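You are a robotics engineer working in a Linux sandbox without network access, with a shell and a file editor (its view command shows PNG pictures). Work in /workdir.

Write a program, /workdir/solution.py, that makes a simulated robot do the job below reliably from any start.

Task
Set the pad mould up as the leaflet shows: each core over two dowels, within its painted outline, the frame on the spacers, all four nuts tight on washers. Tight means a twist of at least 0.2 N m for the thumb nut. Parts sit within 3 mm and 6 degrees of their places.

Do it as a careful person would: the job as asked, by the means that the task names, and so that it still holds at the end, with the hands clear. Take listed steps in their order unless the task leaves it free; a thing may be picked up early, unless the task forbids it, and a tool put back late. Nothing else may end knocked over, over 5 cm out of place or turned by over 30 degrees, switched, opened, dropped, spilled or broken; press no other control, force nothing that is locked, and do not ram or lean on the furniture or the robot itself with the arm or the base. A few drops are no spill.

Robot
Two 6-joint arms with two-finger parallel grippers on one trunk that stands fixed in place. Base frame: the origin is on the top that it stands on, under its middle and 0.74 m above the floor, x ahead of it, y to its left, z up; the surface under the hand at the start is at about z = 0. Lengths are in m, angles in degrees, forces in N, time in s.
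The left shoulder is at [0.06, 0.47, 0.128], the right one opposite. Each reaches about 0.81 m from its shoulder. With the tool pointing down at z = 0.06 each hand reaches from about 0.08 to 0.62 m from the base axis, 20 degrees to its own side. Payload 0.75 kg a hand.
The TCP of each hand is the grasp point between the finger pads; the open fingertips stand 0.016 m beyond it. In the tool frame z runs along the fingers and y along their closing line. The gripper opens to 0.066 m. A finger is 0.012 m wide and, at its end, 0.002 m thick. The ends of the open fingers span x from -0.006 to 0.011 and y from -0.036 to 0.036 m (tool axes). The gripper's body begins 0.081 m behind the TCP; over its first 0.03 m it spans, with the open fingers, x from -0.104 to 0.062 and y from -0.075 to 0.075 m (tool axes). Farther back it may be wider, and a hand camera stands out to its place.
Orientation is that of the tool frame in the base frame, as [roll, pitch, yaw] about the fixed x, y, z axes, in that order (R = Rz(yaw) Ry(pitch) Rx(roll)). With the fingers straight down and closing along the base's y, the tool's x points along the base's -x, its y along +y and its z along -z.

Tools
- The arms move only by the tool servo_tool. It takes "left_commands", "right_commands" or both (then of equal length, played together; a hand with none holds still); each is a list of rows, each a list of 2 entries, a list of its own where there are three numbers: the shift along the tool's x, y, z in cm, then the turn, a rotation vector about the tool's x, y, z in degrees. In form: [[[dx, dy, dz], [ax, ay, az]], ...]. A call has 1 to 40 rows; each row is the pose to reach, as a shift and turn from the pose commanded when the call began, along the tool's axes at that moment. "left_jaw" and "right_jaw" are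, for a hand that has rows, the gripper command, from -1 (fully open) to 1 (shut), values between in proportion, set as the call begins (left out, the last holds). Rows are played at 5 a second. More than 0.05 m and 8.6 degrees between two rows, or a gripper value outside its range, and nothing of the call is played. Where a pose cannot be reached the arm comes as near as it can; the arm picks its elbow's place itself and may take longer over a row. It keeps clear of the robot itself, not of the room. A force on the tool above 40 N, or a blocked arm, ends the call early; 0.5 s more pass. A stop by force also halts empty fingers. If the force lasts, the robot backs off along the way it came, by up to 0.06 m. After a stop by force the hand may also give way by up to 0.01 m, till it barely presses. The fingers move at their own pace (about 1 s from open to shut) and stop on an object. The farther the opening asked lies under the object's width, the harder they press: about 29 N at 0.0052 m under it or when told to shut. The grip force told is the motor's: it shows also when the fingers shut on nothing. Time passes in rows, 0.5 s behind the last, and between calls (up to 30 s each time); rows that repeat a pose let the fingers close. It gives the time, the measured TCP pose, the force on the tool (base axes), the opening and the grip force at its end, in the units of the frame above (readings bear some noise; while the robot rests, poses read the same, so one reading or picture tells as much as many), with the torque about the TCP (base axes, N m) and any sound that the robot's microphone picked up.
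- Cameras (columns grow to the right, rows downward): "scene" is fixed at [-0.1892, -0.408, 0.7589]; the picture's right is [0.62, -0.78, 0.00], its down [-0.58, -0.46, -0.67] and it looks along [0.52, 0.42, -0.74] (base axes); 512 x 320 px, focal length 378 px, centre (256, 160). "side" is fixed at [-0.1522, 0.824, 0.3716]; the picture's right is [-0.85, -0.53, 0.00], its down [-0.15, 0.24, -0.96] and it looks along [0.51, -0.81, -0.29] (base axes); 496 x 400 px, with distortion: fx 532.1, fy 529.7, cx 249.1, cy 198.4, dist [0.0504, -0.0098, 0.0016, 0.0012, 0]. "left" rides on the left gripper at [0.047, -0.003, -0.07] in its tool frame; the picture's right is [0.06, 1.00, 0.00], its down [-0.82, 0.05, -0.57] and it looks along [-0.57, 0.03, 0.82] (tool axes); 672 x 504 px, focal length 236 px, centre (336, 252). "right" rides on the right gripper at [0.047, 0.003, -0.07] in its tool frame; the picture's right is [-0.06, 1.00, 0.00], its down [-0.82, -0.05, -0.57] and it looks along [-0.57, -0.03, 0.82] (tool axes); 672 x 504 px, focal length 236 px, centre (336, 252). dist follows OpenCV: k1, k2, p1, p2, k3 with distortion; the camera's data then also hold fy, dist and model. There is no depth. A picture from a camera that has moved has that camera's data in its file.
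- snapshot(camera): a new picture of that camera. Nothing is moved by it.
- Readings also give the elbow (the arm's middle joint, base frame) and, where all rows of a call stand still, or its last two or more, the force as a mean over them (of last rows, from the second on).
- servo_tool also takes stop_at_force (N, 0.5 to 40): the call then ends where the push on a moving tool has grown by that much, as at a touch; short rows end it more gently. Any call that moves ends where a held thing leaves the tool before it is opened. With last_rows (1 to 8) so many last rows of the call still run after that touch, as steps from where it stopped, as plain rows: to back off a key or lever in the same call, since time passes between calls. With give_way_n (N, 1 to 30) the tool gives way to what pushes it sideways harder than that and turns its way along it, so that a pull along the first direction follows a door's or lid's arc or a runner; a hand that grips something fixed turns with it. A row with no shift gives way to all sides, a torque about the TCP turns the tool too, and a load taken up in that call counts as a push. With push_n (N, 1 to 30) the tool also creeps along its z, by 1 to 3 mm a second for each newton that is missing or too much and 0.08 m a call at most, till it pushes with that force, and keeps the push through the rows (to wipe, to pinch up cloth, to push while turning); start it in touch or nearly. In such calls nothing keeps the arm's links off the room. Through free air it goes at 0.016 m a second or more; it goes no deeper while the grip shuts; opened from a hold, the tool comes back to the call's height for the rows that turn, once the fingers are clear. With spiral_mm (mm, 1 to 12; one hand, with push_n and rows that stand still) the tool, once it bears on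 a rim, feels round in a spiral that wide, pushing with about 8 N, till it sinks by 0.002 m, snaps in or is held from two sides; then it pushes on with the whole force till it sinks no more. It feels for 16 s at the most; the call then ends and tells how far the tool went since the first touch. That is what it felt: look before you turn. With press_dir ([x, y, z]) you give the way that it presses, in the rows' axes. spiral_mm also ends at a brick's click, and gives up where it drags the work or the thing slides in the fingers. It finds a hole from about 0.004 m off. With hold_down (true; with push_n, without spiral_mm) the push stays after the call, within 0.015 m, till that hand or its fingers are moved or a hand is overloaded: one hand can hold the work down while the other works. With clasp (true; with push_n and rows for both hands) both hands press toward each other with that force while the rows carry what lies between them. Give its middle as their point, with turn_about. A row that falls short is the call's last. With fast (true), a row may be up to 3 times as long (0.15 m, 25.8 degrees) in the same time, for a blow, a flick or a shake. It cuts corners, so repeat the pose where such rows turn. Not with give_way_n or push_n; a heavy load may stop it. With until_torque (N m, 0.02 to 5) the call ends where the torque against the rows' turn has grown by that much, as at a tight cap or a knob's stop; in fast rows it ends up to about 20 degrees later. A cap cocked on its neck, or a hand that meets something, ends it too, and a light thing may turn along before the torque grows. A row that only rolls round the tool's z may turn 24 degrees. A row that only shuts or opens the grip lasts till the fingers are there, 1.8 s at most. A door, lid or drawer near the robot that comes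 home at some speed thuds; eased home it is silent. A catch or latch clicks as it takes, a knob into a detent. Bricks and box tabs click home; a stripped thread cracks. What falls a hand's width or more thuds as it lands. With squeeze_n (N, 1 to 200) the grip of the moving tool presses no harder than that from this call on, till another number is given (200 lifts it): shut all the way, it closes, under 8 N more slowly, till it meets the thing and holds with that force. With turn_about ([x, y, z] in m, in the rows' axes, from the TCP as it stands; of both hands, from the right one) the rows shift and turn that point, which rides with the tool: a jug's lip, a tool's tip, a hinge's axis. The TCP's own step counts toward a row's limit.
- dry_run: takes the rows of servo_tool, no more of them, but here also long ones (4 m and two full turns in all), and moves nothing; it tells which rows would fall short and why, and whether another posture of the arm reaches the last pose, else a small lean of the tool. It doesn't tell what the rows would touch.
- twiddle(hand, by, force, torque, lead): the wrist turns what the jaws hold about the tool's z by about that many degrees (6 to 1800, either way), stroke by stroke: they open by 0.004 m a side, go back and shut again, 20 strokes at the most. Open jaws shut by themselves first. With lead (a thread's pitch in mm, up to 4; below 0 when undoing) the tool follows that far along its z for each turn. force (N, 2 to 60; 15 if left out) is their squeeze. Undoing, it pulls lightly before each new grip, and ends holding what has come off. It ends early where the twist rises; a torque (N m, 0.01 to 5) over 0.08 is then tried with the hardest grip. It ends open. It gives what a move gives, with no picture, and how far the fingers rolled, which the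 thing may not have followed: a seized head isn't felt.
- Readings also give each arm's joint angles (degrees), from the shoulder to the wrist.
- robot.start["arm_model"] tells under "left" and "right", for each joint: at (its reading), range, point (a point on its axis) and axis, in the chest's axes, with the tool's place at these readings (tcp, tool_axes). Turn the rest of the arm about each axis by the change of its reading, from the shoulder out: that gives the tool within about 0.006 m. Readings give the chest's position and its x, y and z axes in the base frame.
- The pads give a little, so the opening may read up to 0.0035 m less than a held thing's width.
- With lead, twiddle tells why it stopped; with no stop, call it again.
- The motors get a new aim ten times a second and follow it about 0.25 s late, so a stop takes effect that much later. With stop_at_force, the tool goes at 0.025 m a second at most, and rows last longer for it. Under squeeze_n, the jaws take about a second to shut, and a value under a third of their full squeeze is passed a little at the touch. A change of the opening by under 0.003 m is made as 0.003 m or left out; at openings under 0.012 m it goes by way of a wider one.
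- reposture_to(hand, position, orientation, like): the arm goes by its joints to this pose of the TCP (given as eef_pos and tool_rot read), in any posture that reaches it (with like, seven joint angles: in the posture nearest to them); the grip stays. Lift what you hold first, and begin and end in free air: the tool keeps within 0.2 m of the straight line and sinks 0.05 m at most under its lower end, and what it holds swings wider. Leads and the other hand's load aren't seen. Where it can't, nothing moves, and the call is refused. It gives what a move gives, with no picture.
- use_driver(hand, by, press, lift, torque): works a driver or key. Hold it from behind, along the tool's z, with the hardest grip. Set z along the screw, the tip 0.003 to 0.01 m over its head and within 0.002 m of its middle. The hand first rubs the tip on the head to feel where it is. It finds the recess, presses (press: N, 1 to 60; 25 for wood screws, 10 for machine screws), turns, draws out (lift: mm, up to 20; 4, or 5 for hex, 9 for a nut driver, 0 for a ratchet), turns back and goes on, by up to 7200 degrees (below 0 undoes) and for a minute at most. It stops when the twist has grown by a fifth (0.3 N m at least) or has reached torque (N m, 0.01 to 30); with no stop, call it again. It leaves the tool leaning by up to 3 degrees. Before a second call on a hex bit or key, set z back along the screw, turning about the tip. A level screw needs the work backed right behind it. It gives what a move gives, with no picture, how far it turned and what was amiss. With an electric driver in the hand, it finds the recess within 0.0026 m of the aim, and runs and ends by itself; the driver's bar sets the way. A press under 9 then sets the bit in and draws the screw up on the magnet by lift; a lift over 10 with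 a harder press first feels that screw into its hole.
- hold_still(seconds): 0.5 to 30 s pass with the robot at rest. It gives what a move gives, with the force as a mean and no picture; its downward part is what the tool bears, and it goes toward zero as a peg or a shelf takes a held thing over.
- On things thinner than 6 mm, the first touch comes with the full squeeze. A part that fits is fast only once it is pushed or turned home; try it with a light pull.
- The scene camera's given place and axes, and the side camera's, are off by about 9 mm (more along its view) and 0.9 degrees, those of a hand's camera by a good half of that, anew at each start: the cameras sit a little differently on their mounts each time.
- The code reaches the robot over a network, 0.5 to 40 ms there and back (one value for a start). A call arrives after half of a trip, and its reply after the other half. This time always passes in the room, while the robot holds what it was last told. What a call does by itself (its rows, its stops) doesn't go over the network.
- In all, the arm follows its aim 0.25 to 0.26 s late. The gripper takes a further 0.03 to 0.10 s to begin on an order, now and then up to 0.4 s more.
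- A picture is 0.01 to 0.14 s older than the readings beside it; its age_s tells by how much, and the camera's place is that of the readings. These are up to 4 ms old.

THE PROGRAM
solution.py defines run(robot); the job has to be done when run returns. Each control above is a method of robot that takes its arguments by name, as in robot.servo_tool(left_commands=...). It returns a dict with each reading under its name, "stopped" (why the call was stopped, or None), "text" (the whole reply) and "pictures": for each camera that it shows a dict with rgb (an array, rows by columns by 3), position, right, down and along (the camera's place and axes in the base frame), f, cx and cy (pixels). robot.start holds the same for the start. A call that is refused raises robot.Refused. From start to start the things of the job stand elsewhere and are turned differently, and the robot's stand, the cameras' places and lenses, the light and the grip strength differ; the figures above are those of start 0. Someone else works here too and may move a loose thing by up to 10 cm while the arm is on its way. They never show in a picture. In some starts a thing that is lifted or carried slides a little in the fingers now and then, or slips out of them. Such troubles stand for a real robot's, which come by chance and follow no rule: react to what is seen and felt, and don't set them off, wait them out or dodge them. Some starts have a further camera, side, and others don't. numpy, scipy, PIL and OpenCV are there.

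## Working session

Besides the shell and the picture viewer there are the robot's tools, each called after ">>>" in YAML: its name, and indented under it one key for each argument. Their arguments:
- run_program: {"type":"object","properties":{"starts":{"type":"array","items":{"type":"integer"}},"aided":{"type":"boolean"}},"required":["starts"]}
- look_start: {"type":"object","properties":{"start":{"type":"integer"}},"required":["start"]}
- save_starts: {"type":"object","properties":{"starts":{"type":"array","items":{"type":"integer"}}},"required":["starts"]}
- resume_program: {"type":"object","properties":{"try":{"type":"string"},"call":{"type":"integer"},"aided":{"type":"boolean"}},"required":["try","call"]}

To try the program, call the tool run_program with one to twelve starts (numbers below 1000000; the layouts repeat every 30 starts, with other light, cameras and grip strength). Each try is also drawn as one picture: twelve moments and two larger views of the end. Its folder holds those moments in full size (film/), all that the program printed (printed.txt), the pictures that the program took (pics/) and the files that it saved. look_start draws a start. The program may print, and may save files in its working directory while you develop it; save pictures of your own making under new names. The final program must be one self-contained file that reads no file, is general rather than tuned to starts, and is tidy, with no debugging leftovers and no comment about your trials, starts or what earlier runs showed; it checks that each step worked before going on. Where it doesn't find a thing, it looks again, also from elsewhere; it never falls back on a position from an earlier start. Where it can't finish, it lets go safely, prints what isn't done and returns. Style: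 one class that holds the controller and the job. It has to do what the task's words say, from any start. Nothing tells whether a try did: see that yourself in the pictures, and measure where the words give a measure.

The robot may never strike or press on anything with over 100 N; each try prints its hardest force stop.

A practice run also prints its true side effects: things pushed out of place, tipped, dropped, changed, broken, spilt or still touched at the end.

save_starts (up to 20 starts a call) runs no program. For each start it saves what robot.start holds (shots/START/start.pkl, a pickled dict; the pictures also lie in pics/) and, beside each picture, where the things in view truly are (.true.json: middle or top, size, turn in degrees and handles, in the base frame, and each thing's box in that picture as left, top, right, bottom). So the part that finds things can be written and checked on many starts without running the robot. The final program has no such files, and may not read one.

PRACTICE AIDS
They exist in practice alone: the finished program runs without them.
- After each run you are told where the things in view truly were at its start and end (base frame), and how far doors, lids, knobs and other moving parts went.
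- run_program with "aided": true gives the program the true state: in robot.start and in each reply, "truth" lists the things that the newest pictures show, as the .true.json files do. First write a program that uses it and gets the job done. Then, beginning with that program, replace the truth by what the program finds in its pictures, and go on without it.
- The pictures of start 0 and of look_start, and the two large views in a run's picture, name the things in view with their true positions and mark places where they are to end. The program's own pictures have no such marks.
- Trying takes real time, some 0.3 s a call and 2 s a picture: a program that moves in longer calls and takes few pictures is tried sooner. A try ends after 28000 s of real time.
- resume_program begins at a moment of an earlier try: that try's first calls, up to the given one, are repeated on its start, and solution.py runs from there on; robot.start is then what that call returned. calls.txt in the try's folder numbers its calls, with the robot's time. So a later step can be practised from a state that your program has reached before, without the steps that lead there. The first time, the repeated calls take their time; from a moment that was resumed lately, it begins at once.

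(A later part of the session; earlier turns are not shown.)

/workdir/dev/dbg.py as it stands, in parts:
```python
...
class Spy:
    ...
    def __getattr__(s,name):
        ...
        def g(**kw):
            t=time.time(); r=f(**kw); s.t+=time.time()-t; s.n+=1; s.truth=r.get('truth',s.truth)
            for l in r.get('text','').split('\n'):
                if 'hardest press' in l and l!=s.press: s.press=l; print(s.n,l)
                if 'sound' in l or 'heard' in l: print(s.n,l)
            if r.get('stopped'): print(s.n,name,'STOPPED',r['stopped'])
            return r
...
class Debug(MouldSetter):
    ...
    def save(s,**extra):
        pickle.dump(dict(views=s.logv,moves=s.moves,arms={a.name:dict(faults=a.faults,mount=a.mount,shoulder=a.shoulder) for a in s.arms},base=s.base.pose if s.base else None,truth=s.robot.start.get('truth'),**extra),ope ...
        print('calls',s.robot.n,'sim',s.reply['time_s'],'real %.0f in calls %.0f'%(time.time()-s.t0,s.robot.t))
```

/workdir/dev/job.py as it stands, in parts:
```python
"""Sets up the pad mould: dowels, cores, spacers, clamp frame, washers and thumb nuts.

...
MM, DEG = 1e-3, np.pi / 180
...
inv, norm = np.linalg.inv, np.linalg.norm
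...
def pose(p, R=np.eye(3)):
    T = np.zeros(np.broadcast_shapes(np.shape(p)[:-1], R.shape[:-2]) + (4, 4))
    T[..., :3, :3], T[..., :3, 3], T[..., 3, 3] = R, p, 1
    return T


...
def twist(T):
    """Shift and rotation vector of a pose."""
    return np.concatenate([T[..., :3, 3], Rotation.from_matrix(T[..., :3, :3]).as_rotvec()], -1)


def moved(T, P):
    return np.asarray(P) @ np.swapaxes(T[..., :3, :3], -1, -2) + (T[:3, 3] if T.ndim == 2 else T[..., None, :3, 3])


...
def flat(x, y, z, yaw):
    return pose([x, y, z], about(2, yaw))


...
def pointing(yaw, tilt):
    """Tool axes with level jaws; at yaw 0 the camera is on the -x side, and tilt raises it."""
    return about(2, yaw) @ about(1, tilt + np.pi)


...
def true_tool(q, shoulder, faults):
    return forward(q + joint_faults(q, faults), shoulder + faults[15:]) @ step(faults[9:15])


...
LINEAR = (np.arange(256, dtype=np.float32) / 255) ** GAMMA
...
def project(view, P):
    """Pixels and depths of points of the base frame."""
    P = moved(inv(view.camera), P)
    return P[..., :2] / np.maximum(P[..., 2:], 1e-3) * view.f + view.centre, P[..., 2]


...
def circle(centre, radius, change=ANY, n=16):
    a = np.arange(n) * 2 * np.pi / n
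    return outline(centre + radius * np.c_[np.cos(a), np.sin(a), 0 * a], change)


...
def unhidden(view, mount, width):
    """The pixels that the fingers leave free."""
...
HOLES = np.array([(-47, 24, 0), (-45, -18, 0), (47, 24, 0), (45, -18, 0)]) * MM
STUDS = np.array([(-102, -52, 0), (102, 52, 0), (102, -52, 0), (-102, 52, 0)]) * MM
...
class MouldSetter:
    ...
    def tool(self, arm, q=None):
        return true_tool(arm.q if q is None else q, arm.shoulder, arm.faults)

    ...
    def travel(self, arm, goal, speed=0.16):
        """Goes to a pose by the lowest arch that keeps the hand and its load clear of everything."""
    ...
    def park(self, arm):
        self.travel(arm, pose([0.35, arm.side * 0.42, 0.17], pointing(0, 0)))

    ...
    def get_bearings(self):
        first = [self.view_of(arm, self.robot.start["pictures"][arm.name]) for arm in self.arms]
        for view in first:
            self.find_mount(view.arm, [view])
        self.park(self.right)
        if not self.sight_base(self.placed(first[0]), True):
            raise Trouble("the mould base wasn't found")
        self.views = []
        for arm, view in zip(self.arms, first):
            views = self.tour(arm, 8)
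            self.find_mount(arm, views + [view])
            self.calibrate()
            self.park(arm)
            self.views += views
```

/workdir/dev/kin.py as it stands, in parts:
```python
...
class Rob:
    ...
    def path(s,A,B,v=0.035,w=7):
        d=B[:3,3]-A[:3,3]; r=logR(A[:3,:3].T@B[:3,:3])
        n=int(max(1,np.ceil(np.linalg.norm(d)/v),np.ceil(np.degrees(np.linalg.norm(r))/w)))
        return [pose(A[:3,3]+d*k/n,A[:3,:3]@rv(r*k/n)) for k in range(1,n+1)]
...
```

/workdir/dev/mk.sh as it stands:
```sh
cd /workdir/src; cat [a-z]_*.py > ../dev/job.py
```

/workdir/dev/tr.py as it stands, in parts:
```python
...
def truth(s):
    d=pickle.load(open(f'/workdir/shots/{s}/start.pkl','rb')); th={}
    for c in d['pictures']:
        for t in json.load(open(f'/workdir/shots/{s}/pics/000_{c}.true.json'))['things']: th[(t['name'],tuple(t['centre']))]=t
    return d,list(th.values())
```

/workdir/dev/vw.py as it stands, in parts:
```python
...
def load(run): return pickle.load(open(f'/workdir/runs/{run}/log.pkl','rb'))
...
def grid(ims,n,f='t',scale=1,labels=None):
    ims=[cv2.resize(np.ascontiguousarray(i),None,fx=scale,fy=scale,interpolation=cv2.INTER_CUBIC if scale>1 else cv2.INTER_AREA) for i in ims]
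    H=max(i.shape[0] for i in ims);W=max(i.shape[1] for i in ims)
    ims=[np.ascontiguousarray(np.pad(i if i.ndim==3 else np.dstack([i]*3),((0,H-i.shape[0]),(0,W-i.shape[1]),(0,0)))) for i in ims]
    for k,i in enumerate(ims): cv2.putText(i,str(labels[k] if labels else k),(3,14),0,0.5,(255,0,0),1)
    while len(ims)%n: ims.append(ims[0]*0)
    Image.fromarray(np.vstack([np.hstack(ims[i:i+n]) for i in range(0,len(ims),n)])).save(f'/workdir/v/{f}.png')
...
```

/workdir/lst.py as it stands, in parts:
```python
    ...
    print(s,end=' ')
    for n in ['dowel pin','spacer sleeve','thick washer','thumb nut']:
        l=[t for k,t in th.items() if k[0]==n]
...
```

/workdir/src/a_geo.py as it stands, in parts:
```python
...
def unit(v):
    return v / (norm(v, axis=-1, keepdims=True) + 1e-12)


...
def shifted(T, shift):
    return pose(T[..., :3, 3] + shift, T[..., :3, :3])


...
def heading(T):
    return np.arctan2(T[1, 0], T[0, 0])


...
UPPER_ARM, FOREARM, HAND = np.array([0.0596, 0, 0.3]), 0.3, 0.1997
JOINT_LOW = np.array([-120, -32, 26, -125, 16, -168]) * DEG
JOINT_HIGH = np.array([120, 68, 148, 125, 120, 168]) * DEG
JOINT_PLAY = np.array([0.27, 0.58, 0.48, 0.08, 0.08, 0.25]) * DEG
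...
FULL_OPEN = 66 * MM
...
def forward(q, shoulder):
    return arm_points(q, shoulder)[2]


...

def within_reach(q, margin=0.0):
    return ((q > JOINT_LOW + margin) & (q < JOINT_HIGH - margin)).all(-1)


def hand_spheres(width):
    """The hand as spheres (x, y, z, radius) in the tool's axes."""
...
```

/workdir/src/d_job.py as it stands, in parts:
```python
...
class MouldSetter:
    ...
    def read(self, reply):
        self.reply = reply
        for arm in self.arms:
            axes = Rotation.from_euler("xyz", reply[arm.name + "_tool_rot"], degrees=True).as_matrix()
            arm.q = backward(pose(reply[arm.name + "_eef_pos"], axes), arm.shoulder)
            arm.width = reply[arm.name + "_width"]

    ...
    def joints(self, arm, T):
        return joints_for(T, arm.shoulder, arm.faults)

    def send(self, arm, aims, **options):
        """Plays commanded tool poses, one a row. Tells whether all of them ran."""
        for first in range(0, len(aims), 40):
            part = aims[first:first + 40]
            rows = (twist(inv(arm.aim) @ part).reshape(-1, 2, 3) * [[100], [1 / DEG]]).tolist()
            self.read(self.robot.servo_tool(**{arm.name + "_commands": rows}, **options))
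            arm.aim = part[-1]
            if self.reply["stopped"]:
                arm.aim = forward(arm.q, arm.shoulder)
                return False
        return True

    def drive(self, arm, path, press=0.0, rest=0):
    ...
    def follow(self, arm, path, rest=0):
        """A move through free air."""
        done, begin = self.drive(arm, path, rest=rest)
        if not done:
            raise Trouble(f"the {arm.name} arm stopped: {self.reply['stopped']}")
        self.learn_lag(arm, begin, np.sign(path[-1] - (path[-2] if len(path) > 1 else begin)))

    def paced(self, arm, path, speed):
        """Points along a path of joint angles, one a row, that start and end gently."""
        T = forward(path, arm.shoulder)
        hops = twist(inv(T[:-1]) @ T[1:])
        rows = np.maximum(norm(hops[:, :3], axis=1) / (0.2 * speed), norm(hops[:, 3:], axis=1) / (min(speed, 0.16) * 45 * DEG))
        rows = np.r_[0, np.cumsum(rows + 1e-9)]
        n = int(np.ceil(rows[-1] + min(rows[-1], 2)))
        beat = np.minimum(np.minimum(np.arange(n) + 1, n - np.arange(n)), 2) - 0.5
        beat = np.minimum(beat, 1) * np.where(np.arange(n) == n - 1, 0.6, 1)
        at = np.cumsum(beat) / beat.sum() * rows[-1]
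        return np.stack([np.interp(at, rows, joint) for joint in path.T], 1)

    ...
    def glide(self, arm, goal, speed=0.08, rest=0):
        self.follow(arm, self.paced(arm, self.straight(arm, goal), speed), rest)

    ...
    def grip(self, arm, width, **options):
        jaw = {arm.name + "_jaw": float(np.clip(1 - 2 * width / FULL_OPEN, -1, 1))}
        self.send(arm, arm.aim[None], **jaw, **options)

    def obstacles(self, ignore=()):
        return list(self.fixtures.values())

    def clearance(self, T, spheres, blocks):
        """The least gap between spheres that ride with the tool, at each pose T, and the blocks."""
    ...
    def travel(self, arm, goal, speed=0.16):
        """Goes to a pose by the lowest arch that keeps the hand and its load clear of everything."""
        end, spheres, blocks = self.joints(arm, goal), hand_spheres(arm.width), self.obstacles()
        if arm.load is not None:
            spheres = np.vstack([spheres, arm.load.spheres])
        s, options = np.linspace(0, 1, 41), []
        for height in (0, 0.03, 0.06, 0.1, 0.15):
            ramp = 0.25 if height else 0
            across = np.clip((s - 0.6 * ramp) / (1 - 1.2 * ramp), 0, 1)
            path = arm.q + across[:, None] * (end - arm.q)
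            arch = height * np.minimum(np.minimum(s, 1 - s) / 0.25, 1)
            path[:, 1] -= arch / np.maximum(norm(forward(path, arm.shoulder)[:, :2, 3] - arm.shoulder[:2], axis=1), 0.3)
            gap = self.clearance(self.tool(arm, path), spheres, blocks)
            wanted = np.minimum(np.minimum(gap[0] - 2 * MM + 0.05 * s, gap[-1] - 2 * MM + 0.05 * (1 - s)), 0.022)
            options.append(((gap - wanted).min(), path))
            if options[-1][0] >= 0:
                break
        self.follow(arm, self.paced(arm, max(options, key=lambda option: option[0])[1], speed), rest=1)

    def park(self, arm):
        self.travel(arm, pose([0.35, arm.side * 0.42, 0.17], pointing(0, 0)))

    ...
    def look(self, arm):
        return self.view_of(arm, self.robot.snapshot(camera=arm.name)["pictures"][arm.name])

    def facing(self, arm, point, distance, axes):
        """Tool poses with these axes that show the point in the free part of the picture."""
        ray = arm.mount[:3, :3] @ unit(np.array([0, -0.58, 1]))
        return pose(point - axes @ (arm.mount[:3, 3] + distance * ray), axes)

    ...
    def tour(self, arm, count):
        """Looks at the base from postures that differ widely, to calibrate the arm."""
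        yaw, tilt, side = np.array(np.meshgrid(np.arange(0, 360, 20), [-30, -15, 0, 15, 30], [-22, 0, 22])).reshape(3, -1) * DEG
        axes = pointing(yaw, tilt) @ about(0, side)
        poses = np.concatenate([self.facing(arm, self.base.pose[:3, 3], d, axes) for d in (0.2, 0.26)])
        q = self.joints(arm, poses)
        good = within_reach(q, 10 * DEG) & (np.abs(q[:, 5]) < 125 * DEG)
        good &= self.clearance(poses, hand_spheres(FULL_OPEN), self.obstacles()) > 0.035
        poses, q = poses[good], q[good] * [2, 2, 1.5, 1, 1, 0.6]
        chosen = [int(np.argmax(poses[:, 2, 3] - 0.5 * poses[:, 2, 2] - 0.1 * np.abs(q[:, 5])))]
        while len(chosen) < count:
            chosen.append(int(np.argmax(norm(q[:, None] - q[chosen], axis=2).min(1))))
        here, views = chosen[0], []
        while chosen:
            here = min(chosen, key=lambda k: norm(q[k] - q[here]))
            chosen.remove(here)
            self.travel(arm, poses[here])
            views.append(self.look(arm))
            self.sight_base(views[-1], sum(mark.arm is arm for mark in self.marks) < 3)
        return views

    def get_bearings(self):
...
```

```bash
cd /workdir/dev; python3 - <<'E'
from dbg import *; from tr import truth
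np.set_printoptions(precision=3)
for s in range(30):
    st,th=truth(s); b=[t for t in th if t['name']=='mould base'][0]; B=flat(*b['centre'][:2],.022,b['yaw']*DEG)
    out=[]
    for p in moved(B,np.r_[STUDS,HOLES]):
        o=[]
        for sd in(1,-1):
            v=p[:2]-[.06,.47*sd]; az=abs(np.arctan2(v[1],v[0])); r=norm(v)
            o.append(max(r-.585,(az-75*DEG)*r))
        out.append(min(o))
    parts=[t for t in th if t['name'] in('dowel pin','spacer sleeve','thumb nut')]
    az=max(np.arctan2(t['centre'][1]+.47,t['centre'][0]-.06)/DEG for t in parts)
    print(s,b['centre'][:2],b['yaw'],(np.array(out)*1000).round().astype(int),'parts az',round(az))
L=pickle.load(open('../runs/009_start0/log.pkl','rb'))
for o in L['out'][:9]: print(o[:4],o[4][o[4].find('('):])
E
cd /workdir; cat > solution.py <<'E'
import sys,re; sys.path.insert(0,'/workdir/dev')
from dbg import *
def run(robot):
    J=Debug(robot)
    J.park(J.right); a=J.left
    def dry(a,Ts):
        rows=(twist(inv(a.aim)@Ts).reshape(-1,2,3)*[[100],[1/DEG]]).tolist()
        r=robot.dry_run(**{a.name+'_commands':rows}); return r['text']
    J.travel(a,pose([.3,.2,.15],pointing(0,0)))
    for r in (.3,.45):
      for az in (74,75,76,77,78,80,83,86,90):
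        print(r,az,dry(a,pose([[.06+r*np.cos(az*DEG),.47-r*np.sin(az*DEG),.08]],pointing(0,0)))[-150:])
    for r in (.575,.58,.585,.59,.593,.6):
        print(r,dry(a,pose([[.06+r*.6,.47-r*.8,.055]],pointing(0,0)))[-150:])
    J.park(a); a=J.right
    for az in (50,20):
      for q1 in (-10,-15,-20,-24,-28,-32):
        q=np.array([az,q1,125,0,180-125-q1,0])*DEG
        try: J.travel(a,J.tool(a,q),.06)
        except Trouble as e: print(e); break
        print(az,q1,a.q/DEG,J.reply['right_wrist_force'])
    J.save()
E
```

```text
0 [0.347, 0.07] -15.0 [ -60  -37    9 -113 -144 -114  -69  -46] parts az 51
1 [0.343, 0.107] -97.0 [-177  -16  -77 -146 -138 -169  -74 -104] parts az 68
2 [0.251, 0.097] -87.0 [ -59  -55  -20 -166 -123  -80 -102  -61] parts az 50
3 [0.277, 0.097] -40.0 [ -12  -68  -54  -99 -107  -73 -116 -105] parts az 72
4 [0.297, 0.099] -74.0 [ -80  -32  -80 -192 -160 -116  -93 -106] parts az 67
5 [0.244, 0.013] 167.0 [-64  47   6 -94 -83 -79  -7 -28] parts az 40
6 [0.369, 0.09] 96.0 [   9 -170 -141  -59  -67  -48 -148 -121] parts az 62
7 [0.234, 0.088] -84.0 [ -34  -66  -12 -140 -101  -59  -86  -44] parts az 54
8 [0.345, 0.101] 20.0 [ -83 -123  -32  -74 -133 -113 -124  -87] parts az 59
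9 [0.325, 0.104] -39.0 [ -59  -43  -22 -148 -157 -122  -93  -85] parts az 44
10 [0.321, 0.122] -167.0 [-141  -58  -62  -56 -108 -146 -116 -119] parts az 69
11 [0.29, 0.107] -93.0 [-113  -42  -47 -195 -170 -127 -103  -98] parts az 59
12 [0.244, 0.103] -162.0 [-189   16   22  -99 -133 -129  -37  -37] parts az 46
13 [0.243, 0.038] -109.0 [ -80  -91   14 -144 -112  -76  -66  -25] parts az 62
14 [0.293, 0.112] 19.0 [ -34 -168  -75  -27  -84  -89 -167 -128] parts az 70
15 [0.285, 0.089] -91.0 [ -98  -52  -47 -190 -159 -115  -90  -90] parts az 61
16 [0.332, 0.063] 15.0 [ -63  -99   -8  -56 -112  -91 -100  -63] parts az 62
17 [0.241, 0.073] -172.0 [-155   36   23  -63 -111 -120  -23  -30] parts az 69
18 [0.315, 0.115] -151.0 [-173  -68  -43  -75 -117 -158 -116 -108] parts az 49
19 [0.307, 0.047] 10.0 [-34 -95  -6 -32 -85 -83 -99 -61] parts az 59
20 [0.356, 0.093] 123.0 [   2 -109 -198  -40  -60  -59 -154 -148] parts az 56
21 [0.346, 0.063] 12.0 [ -71  -82    5  -72 -127  -86  -88  -52] parts az 60
22 [0.196, 0.097] 165.0 [-152   80   28  -84  -64  -83   18   -5] parts az 74
23 [0.23, 0.093] 52.0 [ -27 -119 -157   46  -15  -42  -91 -115] parts az 66
24 [0.28, 0.114] 17.0 [ -20 -175  -83  -17  -73  -76 -171 -136] parts az 60
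25 [0.268, 0.086] -1.0 [  11 -129  -49  -18  -63  -53 -143 -110] parts az 59
26 [0.265, 0.123] -159.0 [-200  -12   -1 -105 -148 -155  -64  -62] parts az 59
27 [0.368, 0.115] -1.0 [ -94  -73   -7 -124 -164 -129  -99  -71] parts az 65
28 [0.344, 0.081] -105.0 [-187  -49  -75 -113 -111 -145  -55  -87] parts az 46
29 [0.3, 0.098] -82.0 [ -98  -28  -77 -202 -170 -125  -90 -108] parts az 51
('left', 0, 0.03, -0.05) (row 17: the arm would meet the robot's body; short by 0.01 m and 0.0 degrees; no clear posture reaches the last pose from here)
('left', 0, 0.03, 0) (row 18: the arm would meet the robot's body; short by 0.006 m and 0.0 degrees; no clear posture reaches the last pose from here)
('left', 0, 0.03, 0.05) (row 19: the arm would meet the robot's body; short by 0.003 m and 0.0 degrees; no clear posture reaches the last pose from here)
('left', 0, 0.03, 0.1) (row 21: the arm would meet the robot's body; short by 0.007 m and 0.0 degrees; no clear posture reaches the last pose from here)
('left', 0, 0.03, 0.15) (row 23: the arm would meet the robot's body; short by 0.011 m and 0.0 degrees; no clear posture reaches the last pose from here)
('left', 0, 0.03, 0.2) (row 24: the arm would meet the robot's body; short by 0.007 m and 0.0 degrees; no clear posture reaches the last pose from here)
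('left', 0, 0.03, 0.25) (row 25: the arm would meet the robot's body; short by 0.004 m and 0.0 degrees; no clear posture reaches the last pose from here)
('left', 0, 0.03, 0.3) (row 27: the arm would meet the robot's body; short by 0.008 m and 0.0 degrees; no clear posture reaches the last pose from here)
('left', 0, 0.03, 0.4) (row 15: the arm would meet the robot's body; short by 0.008 m and 0.0 degrees; no clear posture reaches the last pose from here)
```

>>> run_program:
  starts: [0]
  aided: true

```text
start 0: the program ran to its end; ended at 29 s after 37 calls; force stops 0; side effects: none; picture: runs/010_start0/film.png
truly, at the start (base frame, m): mould base middle [0.347, 0.07, 0.029], turned -15.0 degrees; left pad core middle [0.27, 0.271, 0.026], turned -7.0 degrees; right pad core middle [0.263, 0.403, 0.026], turned -132.0 degrees; clamp frame middle [0.403, 0.362, 0.032], turned -88.0 degrees; dowel pin middle [0.489, -0.063, 0.014], turned 48.0 degrees; spacer sleeve middle [0.39, -0.062, 0.01], turned 51.0 degrees; thick washer middle [0.323, -0.099, 0.018], turned 90.0 degrees; dowel pin middle [0.467, -0.25, 0.022], turned 172.0 degrees; spacer sleeve middle [0.372, -0.17, 0.014], turned -11.0 degrees; thick washer middle [0.323, -0.153, 0.018], turned 90.0 degrees; dowel pin middle [0.328, -0.312, 0.005], turned 0.0 degrees; spacer sleeve middle [0.508, -0.209, 0.008], turned 104.0 degrees; thick washer middle [0.323, -0.207, 0.018], turned 90.0 degrees; dowel pin middle [0.497, -0.136, 0.014], turned 52.0 degrees; spacer sleeve middle [0.415, -0.243, 0.014], turned 110.0 degrees; thick washer middle [0.323, -0.261, 0.018], turned 90.0 degrees
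truly, at the end (base frame, m): mould base middle [0.347, 0.07, 0.029], turned -15.0 degrees; left pad core middle [0.27, 0.271, 0.026], turned -7.0 degrees; right pad core middle [0.263, 0.403, 0.026], turned -132.0 degrees; clamp frame middle [0.403, 0.362, 0.032], turned -88.0 degrees; dowel pin middle [0.489, -0.063, 0.014], turned 48.0 degrees; spacer sleeve middle [0.39, -0.062, 0.01], turned 51.0 degrees; thick washer middle [0.323, -0.099, 0.018], turned 90.0 degrees; dowel pin middle [0.467, -0.25, 0.022], turned 172.0 degrees; spacer sleeve middle [0.372, -0.17, 0.014], turned -11.0 degrees; thick washer middle [0.323, -0.153, 0.018], turned 90.0 degrees; dowel pin middle [0.328, -0.312, 0.005], turned 0.0 degrees; spacer sleeve middle [0.508, -0.209, 0.008], turned 104.0 degrees; thick washer middle [0.323, -0.207, 0.018], turned 90.0 degrees; dowel pin middle [0.497, -0.136, 0.014], turned 52.0 degrees; spacer sleeve middle [0.415, -0.243, 0.014], turned 110.0 degrees; thick washer middle [0.323, -0.261, 0.018], turned 90.0 degrees
axes)
0.3 90  m and 0.0 degrees; no clear posture reaches the last pose from here; it does with the tool turned by [-21.0, 21.0, -1.0] degrees about the base axes)
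0.45 74 every row is in reach
0.45 75 every row is in reach
0.45 76 every row is in reach
0.45 77 every row is in reach
0.45 78 14 m and 0.0 degrees; no clear posture reaches the last pose from here; it does with the tool turned by [-15.0, 0.0, 0.0] degrees about the base axes)
0.45 80 3 m and 0.0 degrees; no clear posture reaches the last pose from here; it does with the tool turned by [-11.0, 11.0, 0.0] degrees about the base axes)
0.45 83 .06 m and 0.0 degrees; no clear posture reaches the last pose from here; it does with the tool turned by [0.0, 15.0, 0.0] degrees about the base axes)
0.45 86  m and 0.0 degrees; no clear posture reaches the last pose from here; it does with the tool turned by [-21.0, 21.0, -1.0] degrees about the base axes)
0.45 90 uld fall short: row 1 (row 1: the arm would meet the robot's body; short by 0.116 m and 0.0 degrees; no clear posture reaches the last pose from here)
0.575 every row is in reach
0.58 every row is in reach
0.585 every row is in reach
0.59 every row is in reach
0.593  m and 0.0 degrees; no clear posture reaches the last pose from here; it does with the tool turned by [-11.0, -11.0, 0.0] degrees about the base axes)
0.6 12 m and 0.0 degrees; no clear posture reaches the last pose from here; it does with the tool turned by [-30.0, 0.0, 0.0] degrees about the base axes)
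50 -10 [ 50.26  -9.63 125.18  -0.88  64.66   0.64] [0.8, -0.1, 2.9]
50 -15 [ 50.16 -15.24 124.52  -0.43  70.33   0.2 ] [0.1, 1.2, -4.2]
50 -20 [ 49.98 -20.29 125.39   0.1   74.6   -0.24] [3.8, 6.4, 1.9]
7 hardest press of base, trunk or arm so far: 42 N
7 servo_tool STOPPED stopped in row 5 (right hand): the arm was blocked (upper arm on something outside); the commanded pose is now the measured one
the right arm stopped: stopped in row 5 (right hand): the arm was blocked (upper arm on something outside); the commanded pose is now the measured one
20 -10 [ 19.73  -9.25 124.67   1.2   65.7   -0.97] [-4.8, -1.2, -1.6]
20 -15 [ 20.03 -15.3  125.12   0.11  70.08   0.5 ] [7.1, 1.2, 0.3]
20 -20 [ 20.06 -19.98 125.01   0.1   74.87  -0.06] [0.6, 2.0, -3.3]
20 -24 [ 19.79 -24.08 124.97   0.1   78.8   -0.13] [4.1, 2.3, -1.1]
20 -28 [ 20.16 -28.26 125.03  -0.2   82.93   0.28] [4.3, 0.4, 0.7]
20 -32 [ 19.88 -32.27 124.98   0.    87.19  -0.02] [0.8, 3.2, -2.3]
calls 13 sim 28.9 real 10 in calls 8
```

```bash
cd /workdir/src; python3 - <<'E'
import re
def sub(f,a,b,n=1):
    s=open(f).read(); assert s.count(a)>=1,(f,a); open(f,'w').write(s.replace(a,b))
sub('a_geo.py','''np.array([-120, -32, 26, -125, 16, -168])''','''np.array([-75.8, -32, 26, -125, 16, -168])''')
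sub('a_geo.py','''np.array([120, 68, 148, 125, 120, 168])''','''np.array([75.8, 68, 150, 125, 120, 168])''')
sub('a_geo.py','''def within_reach(q, margin=0.0):
    return ((q > JOINT_LOW + margin) & (q < JOINT_HIGH - margin)).all(-1)
''','''def least_lean(waist):
    """How far the upper arm may lean back without reaching far past the side of its own foot."""
    room = (0.105 - 0.025 * np.cos(waist)) / (np.abs(np.sin(waist)) + 1e-6) - 0.02
    return np.maximum(-np.arcsin(np.minimum(room / UPPER_ARM[2], 1)), JOINT_LOW[1])


def within_reach(q, margin=0.0):
    return ((q > JOINT_LOW + margin) & (q < JOINT_HIGH - margin)).all(-1) & (q[..., 1] > least_lean(q[..., 0]) + margin)


def limited(q):
    """The nearest allowed joint angles, with the forearm's direction kept where it can be."""
    q = np.array(q)
    excess = np.maximum(least_lean(q[..., 0]) - q[..., 1], 0)
    q[..., 1] += excess
    q[..., 2] -= excess
    return np.clip(q, JOINT_LOW, JOINT_HIGH)
''')
sub('d_job.py','''            if self.reply["stopped"]:
                arm.aim = forward(arm.q, arm.shoulder)
                return False
        return True
''','''            if self.reply["stopped"] or "out of reach" in self.reply["text"]:
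                self.stop = self.reply["stopped"] or "out of reach"
                self.anchor(arm)
                return False
        return True

    def anchor(self, arm):
        """Makes the commanded pose known again, after a call that has changed it by itself."""
        arm.aim = forward(arm.q + arm.lag[:, 0], arm.shoulder)
        try:
            self.read(self.robot.reposture_to(
                hand=arm.name, position=arm.aim[:3, 3].tolist(), like=self.reply[arm.name + "_joint angles"],
                orientation=Rotation.from_matrix(arm.aim[:3, :3]).as_euler("xyz", degrees=True).tolist()))
        except self.robot.Refused:
            pass
''')
sub('d_job.py','''stopped: {self.reply['stopped']}''','''stopped: {self.stop}''')
sub('d_job.py','''            path[:, 1] -= arch / np.maximum(norm(forward(path, arm.shoulder)[:, :2, 3] - arm.shoulder[:2], axis=1), 0.3)
''','''            T = forward(path, arm.shoulder)
            span = norm(T[:, :3, 3] - HAND * T[:, :3, 2] - arm.shoulder, axis=1)
            tip = arch / span * np.clip((span - 0.3) / 0.2, 0, 1)
            rest = arch / FOREARM * np.clip((0.5 - span) / 0.2, 0, 1)
            path[1:-1] = limited(path + np.c_[0 * s, -tip, -rest, 0 * s, tip + rest, 0 * s])[1:-1]
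''')
sub('d_job.py','good = within_reach(q, 10 * DEG) &','good = within_reach(q, 4 * DEG) & (q[:, 2] > 36 * DEG) & (q[:, 4] > 30 * DEG) &')
sub('d_job.py','''pose([0.35, arm.side * 0.42, 0.17]''','''pose([0.37, arm.side * 0.41, 0.16]''')
sub('../dev/dbg.py',"if 'sound' in l or 'heard' in l:","if 'sound' in l or 'heard' in l or 'out of reach' in l:")
E
sh ../dev/mk.sh; cd ..; cat > solution.py <<'E'
import sys; sys.path.insert(0,'/workdir/dev')
from dbg import *
def run(robot):
    J=Debug(robot)
    try:
        J.tag='tour'; J.get_bearings()
        for a in J.arms: print(a.name,sum(m.arm is a for m in J.marks),a.faults[:6]/DEG)
        th={t['name']:t for t in robot.start['truth']}
        print(J.base.pose[:3,3]*1000,heading(J.base.pose)/DEG,th['mould base']['centre'],th['mould base']['yaw'])
        a=J.left
        for name in ('left pad core','right pad core','clamp frame'):
            J.tag=name; c=np.array(th[name]['centre'])*[1,1,0]+[0,0,.015]
            yaw,tilt=np.array(np.meshgrid(np.arange(-180,180,45),[-35,0,25])).reshape(2,-1)*DEG
            P=J.facing(a,c,.16 if 'core' in name else .2,pointing(yaw,tilt)); q=J.joints(a,P)
            ok=within_reach(q,2*DEG)&(J.clearance(P,hand_spheres(FULL_OPEN),J.obstacles())>.035)
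            I=np.where(ok)[0]; I=I[np.argsort(q[I,5])][::2]
            for i in I: J.travel(a,P[i]); J.look(a)
        J.tag='leaf'
        for y in (.25,.05): J.travel(a,pose([.36,y,.2],pointing(0,-15*DEG))); J.look(a)
        J.park(a); a=J.right; J.tag='parts'
        for x,y,yaw in ((.42,-.28,0),(.42,-.1,0),(.32,-.08,0),(.32,-.28,0),(.22,-.22,0),(.2,-.08,0),(.25,-.08,90),(.25,-.2,90),(.3,-.3,90),(.4,-.3,90),(.4,-.2,90),(.4,-.08,90)):
            J.travel(a,J.tool(a,limited(J.joints(a,pose([x,y,.13],pointing(yaw*DEG,10*DEG)))))); J.look(a)
        J.park(a)
        a=J.left; J.tag='push'; J.grip(a,0)
        B=J.base.pose; c=B[:3,3]
        n=min([B[:3,:3]@v for v in ([.12,0,0],[-.12,0,0],[0,.07,0],[0,-.07,0])],key=lambda v:unit(v)@[.6,-.8,0]); d=-unit(n)
        p=(c+n-.02*d)*[1,1,0]+[0,0,.022]; R=pointing(np.arctan2(d[1],d[0])+np.pi/2,0)
        J.travel(a,pose(p+[0,0,.08],R)); J.glide(a,pose(p,R)); A=a.aim
        for k in range(1,9):
            J.send(a,np.array([shifted(A,d*(k*.012-.006)),shifted(A,d*k*.012)])); print(k,(J.tool(a)[:3,3]-p)*1000,J.reply['left_wrist_force'])
        J.send(a,np.array([shifted(A,d*.06),shifted(A,d*.03),A,shifted(A,[0,0,.04]),shifted(A,[0,0,.08])])); J.park(a)
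    finally: J.save()
E
```

```text
(no output)
```

>>> run_program:
  starts: [15,0]
  aided: true

```text
start 15: the program crashed; ended at 210 s after 125 calls; force stops 2, the hardest at 50 N; side effects: mould base is still touched; picture: runs/011_start15/film.png
truly, at the start (base frame, m): mould base middle [0.285, 0.089, 0.029], turned -91.0 degrees; left pad core middle [0.269, 0.327, 0.026], turned -180.0 degrees; right pad core middle [0.241, 0.431, 0.026], turned -82.0 degrees; clamp frame middle [0.407, 0.395, 0.032], turned -90.0 degrees; dowel pin middle [0.479, -0.272, 0.022], turned -43.0 degrees; spacer sleeve middle [0.413, -0.142, 0.014], turned -143.0 degrees; thick washer middle [0.323, -0.099, 0.018], turned 90.0 degrees; dowel pin middle [0.355, -0.208, 0.022], turned 90.0 degrees; spacer sleeve middle [0.309, -0.06, 0.009], turned 151.0 degrees; thick washer middle [0.323, -0.153, 0.018], turned 90.0 degrees; dowel pin middle [0.487, -0.079, 0.022], turned -42.0 degrees; spacer sleeve middle [0.241, -0.143, 0.014], turned 128.0 degrees; thick washer middle [0.323, -0.207, 0.018], turned 90.0 degrees; dowel pin middle [0.288, -0.13, 0.022], turned 147.0 degrees; spacer sleeve middle [0.396, -0.281, 0.014], turned -61.0 degrees; thick washer middle [0.323, -0.261, 0.018], turned 90.0 degrees
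truly, at the end (base frame, m): mould base middle [0.287, 0.084, 0.029], turned -92.0 degrees; left pad core middle [0.269, 0.327, 0.026], turned -180.0 degrees; right pad core middle [0.241, 0.431, 0.026], turned -82.0 degrees; clamp frame middle [0.407, 0.395, 0.032], turned -90.0 degrees; dowel pin middle [0.479, -0.272, 0.022], turned -43.0 degrees; spacer sleeve middle [0.413, -0.142, 0.014], turned -143.0 degrees; thick washer middle [0.323, -0.099, 0.018], turned 90.0 degrees; dowel pin middle [0.355, -0.208, 0.022], turned 90.0 degrees; spacer sleeve middle [0.309, -0.06, 0.009], turned 151.0 degrees; thick washer middle [0.323, -0.153, 0.018], turned 90.0 degrees; dowel pin middle [0.487, -0.079, 0.022], turned -42.0 degrees; spacer sleeve middle [0.241, -0.143, 0.014], turned 128.0 degrees; thick washer middle [0.323, -0.207, 0.018], turned 90.0 degrees; dowel pin middle [0.288, -0.13, 0.022], turned 147.0 degrees; spacer sleeve middle [0.396, -0.281, 0.014], turned -61.0 degrees; thick washer middle [0.323, -0.261, 0.018], turned 90.0 degrees
left 9 [-0.16 -0.3   0.23 -0.44 -1.26 -2.77]
right 8 [ 0.21  0.03 -0.18 -1.82  0.2  -1.72]
[286.87  86.72  22.  ] -91.54444329371913 [0.285, 0.089, 0.029] -91.0
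1 [-3.44 -8.5  -3.35] [-5.2, 6.3, 0.3]
2 [ -3.42 -11.22  -3.86] [-9.6, 17.6, 6.1]
3 [ -2.8  -11.94  -3.69] [-9.7, 24.7, 7.1]
121 servo_tool STOPPED stopped in row 2 (left hand): the force on the tool passed its limit at 40 N (the readings are from after the stop); the commanded pose is now the measured one
4 [ -0.33 -13.15  -4.75] [-0.6, 1.2, 7.9]
123 servo_tool STOPPED stopped in row 2 (left hand): the force on the tool passed its limit at 50 N (the readings are from after the stop); the commanded pose is now the measured one
5 [ -0.4  -14.25  -4.67] [-1.7, 3.0, 10.1]
calls 124 sim 210.0 real 102 in calls 98
Traceback (most recent call last):
  File "solution.py", line 30, in run
    J.send(a,np.array([shifted(A,d*(k*.012-.006)),shifted(A,d*k*.012)])); print(k,(J.tool(a)[:3,3]-p)*1000,J.reply['left_wrist_force'])
    ~~~~~~^^^^^^^^^^^^^^^^^^^^^^^^^^^^^^^^^^^^^^^^^^^^^^^^^^^^^^^^^^^^^^
  File "/workdir/dev/job.py", line 432, in send
    self.read(self.robot.servo_tool(**{arm.name + "_commands": rows}, **options))
              ~~~~~~~~~~~~~~~~~~~~~^^^^^^^^^^^^^^^^^^^^^^^^^^^^^^^^^^^^^^^^^^^^^
  File "/workdir/dev/dbg.py", line 10, in g
    t=time.time(); r=f(**kw); s.t+=time.time()-t; s.n+=1; s.truth=r.get('truth',s.truth)
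                     ~^^^^^^
Refused: row 1 steps farther than a row can; nothing moved

start 0: the program ran to its end; ended at 225 s after 132 calls; force stops 0; side effects: none; picture: runs/011_start0/film.png
truly, at the start (base frame, m): mould base middle [0.347, 0.07, 0.029], turned -15.0 degrees; left pad core middle [0.27, 0.271, 0.026], turned -7.0 degrees; right pad core middle [0.263, 0.403, 0.026], turned -132.0 degrees; clamp frame middle [0.403, 0.362, 0.032], turned -88.0 degrees; dowel pin middle [0.489, -0.063, 0.014], turned 48.0 degrees; spacer sleeve middle [0.39, -0.062, 0.01], turned 51.0 degrees; thick washer middle [0.323, -0.099, 0.018], turned 90.0 degrees; dowel pin middle [0.467, -0.25, 0.022], turned 172.0 degrees; spacer sleeve middle [0.372, -0.17, 0.014], turned -11.0 degrees; thick washer middle [0.323, -0.153, 0.018], turned 90.0 degrees; dowel pin middle [0.328, -0.312, 0.005], turned 0.0 degrees; spacer sleeve middle [0.508, -0.209, 0.008], turned 104.0 degrees; thick washer middle [0.323, -0.207, 0.018], turned 90.0 degrees; dowel pin middle [0.497, -0.136, 0.014], turned 52.0 degrees; spacer sleeve middle [0.415, -0.243, 0.014], turned 110.0 degrees; thick washer middle [0.323, -0.261, 0.018], turned 90.0 degrees
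truly, at the end (base frame, m): mould base middle [0.392, 0.048, 0.029], turned -10.0 degrees; left pad core middle [0.27, 0.271, 0.026], turned -7.0 degrees; right pad core middle [0.263, 0.403, 0.026], turned -132.0 degrees; clamp frame middle [0.403, 0.362, 0.032], turned -88.0 degrees; dowel pin middle [0.489, -0.063, 0.014], turned 48.0 degrees; spacer sleeve middle [0.39, -0.062, 0.01], turned 51.0 degrees; thick washer middle [0.323, -0.099, 0.018], turned 90.0 degrees; dowel pin middle [0.467, -0.25, 0.022], turned 172.0 degrees; spacer sleeve middle [0.372, -0.17, 0.014], turned -11.0 degrees; thick washer middle [0.323, -0.153, 0.018], turned 90.0 degrees; dowel pin middle [0.328, -0.312, 0.005], turned 0.0 degrees; spacer sleeve middle [0.508, -0.209, 0.008], turned 104.0 degrees; thick washer middle [0.323, -0.207, 0.018], turned 90.0 degrees; dowel pin middle [0.497, -0.136, 0.014], turned 52.0 degrees; spacer sleeve middle [0.415, -0.243, 0.014], turned 110.0 degrees; thick washer middle [0.323, -0.261, 0.018], turned 90.0 degrees
left 9 [-1.55  0.19  0.5   4.46 -1.35  1.9 ]
right 8 [-0.73 -0.49  0.37  1.13  0.36 -1.38]
[348.97  70.54  22.  ] -16.160281369637886 [0.347, 0.07, 0.029] -15.0
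1 [ 9.62  0.18 -2.76] [-4.7, 8.3, 0.4]
2 [11.5  -0.83 -2.95] [-12.6, 16.6, 5.9]
3 [13.09 -4.09 -2.84] [-17.5, 20.1, 8.9]
4 [ 17.62 -10.11  -2.63] [-19.3, 16.3, 7.1]
5 [ 23.65 -16.5   -2.57] [-19.9, 14.5, 8.3]
6 [ 31.35 -23.32  -2.59] [-20.0, 14.4, 5.7]
7 [ 40.27 -29.45  -2.3 ] [-23.9, 15.2, 10.9]
8 [ 52.07 -35.03  -2.36] [-22.5, 13.8, 10.0]
calls 132 sim 225.2 real 110 in calls 107
```

```bash
cd /workdir/dev; cat > ld.py <<'E'
from dbg import *; from vw import grid, plot
def load(run):
    L=pickle.load(open(f'/workdir/runs/{run}/log.pkl','rb')); V=[]
    arms={h:Record(name=h,**a) for h,a in L['arms'].items()}
    for i,e in enumerate(L['views']):
        a=arms[e['h']]; rgb=cv2.imdecode(e['png'],1)
        v=Record(arm=a,q=e['q'],width=e['width'],rgb=rgb,linear=LINEAR[rgb],f=236.2,centre=np.array([335.5,251.5]),tag=e['tag'],truth=e['truth'],index=i,n=e['n'])
        v.camera=true_tool(v.q,a.shoulder,a.faults)@a.mount; v.free=unhidden(v,a.mount,v.width); V.append(v)
    return L,V
def rect(v,T,xr,yr,res,z=0,gam=.7,lines=.01):
    x,y=np.meshgrid(np.arange(*xr,res),np.arange(yr[1],yr[0],-res)); p,d=project(v,moved(T,np.dstack([x,y,0*x+z])))
    im=cv2.remap(v.rgb,p.astype('f4'),None,cv2.INTER_CUBIC); im=(255*(im/255)**gam).astype(np.uint8)
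    if lines:
      for a in np.arange(np.ceil(xr[0]/lines)*lines,xr[1],lines):
        for b in np.arange(np.ceil(yr[0]/lines)*lines,yr[1],lines):
            cv2.circle(im,(int(round((a-xr[0])/res)),int(round((yr[1]-b)/res))),1 if abs(a)>1e-6 and abs(b)>1e-6 else 2,(255,0,0),-1)
    return im
def overlay(v,items,s=2,box=None,gam=.8):
    im=cv2.resize((255*(v.rgb/255)**gam).astype(np.uint8),None,fx=s,fy=s,interpolation=cv2.INTER_CUBIC)
    for k,(T,E) in enumerate(items):
        if callable(E): E=E((inv(T)@v.camera)[:3,3])
        p,d=project(v,moved(T,E[:,:3]))
        for u in p[(d>.01)&(np.abs(p).max(1)<2000)]: cv2.circle(im,tuple(np.round((u+.5)*s-.5).astype(int)),1 if s>2 else 0,[(255,0,0),(0,255,255),(255,255,0),(255,0,255)][k%4],-1)
    if box is not None:
        c,r=box; c=np.round(project(v,np.array(c))[0]*s).astype(int); im=cv2.getRectSubPix(im,(2*r*s,2*r*s),tuple(map(float,c)))
    return im
E
python3 - <<'E'
from ld import *
L,V=load('011_start15'); print([(v.index,v.tag) for v in V if v.tag not in('tour','parts')])
th={t['name']:t for t in L['truth']}; print(th['left pad core'],th['clamp frame'],th['right pad core'],[t for t in L['truth'] if t['name'] in('dowel pin','spacer sleeve','thick washer')][:3])
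ims=[]
for v in V:
    if v.tag=='left pad core': ims.append(overlay(v,[],3,(th['left pad core']['centre'],95)))
grid(ims[:8],4,scale=.8)
E
```

```text
[(16, 'left pad core'), (17, 'left pad core'), (18, 'left pad core'), (19, 'left pad core'), (20, 'left pad core'), (21, 'left pad core'), (22, 'left pad core'), (23, 'left pad core'), (24, 'left pad core'), (25, 'right pad core'), (26, 'right pad core'), (27, 'right pad core'), (28, 'right pad core'), (29, 'right pad core'), (30, 'right pad core'), (31, 'right pad core'), (32, 'clamp frame'), (33, 'clamp frame'), (34, 'clamp frame'), (35, 'clamp frame'), (36, 'clamp frame'), (37, 'clamp frame'), (38, 'clamp frame'), (39, 'clamp frame'), (40, 'leaf'), (41, 'leaf')]
{'name': 'left pad core', 'centre': [0.269, 0.327, 0.026], 'size': [0.051, 0.1, 0.036], 'yaw': -180.0, 'tilt': 0, 'foot_top_z': [0.008, 0.044]} {'name': 'clamp frame', 'centre': [0.407, 0.395, 0.032], 'size': [0.24, 0.14, 0.047], 'yaw': -90.0, 'tilt': 0, 'foot_top_z': [0.008, 0.055]} {'name': 'right pad core', 'centre': [0.241, 0.431, 0.026], 'size': [0.051, 0.1, 0.036], 'yaw': -82.0, 'tilt': 0, 'foot_top_z': [0.008, 0.044]} [{'name': 'dowel pin', 'centre': [0.479, -0.272, 0.022], 'size': [0.01, 0.01, 0.027], 'yaw': -43.0, 'tilt': 0, 'foot_top_z': [0.008, 0.035]}, {'name': 'spacer sleeve', 'centre': [0.413, -0.142, 0.014], 'size': [0.017, 0.017, 0.012], 'yaw': -143.0, 'tilt': 0, 'foot_top_z': [0.008, 0.02]}, {'name': 'thick washer', 'centre': [0.323, -0.099, 0.018], 'size': [0.023, 0.023, 0.006], 'yaw': 90.0, 'tilt': 0, 'foot_top_z': [0.015, 0.021]}]
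```

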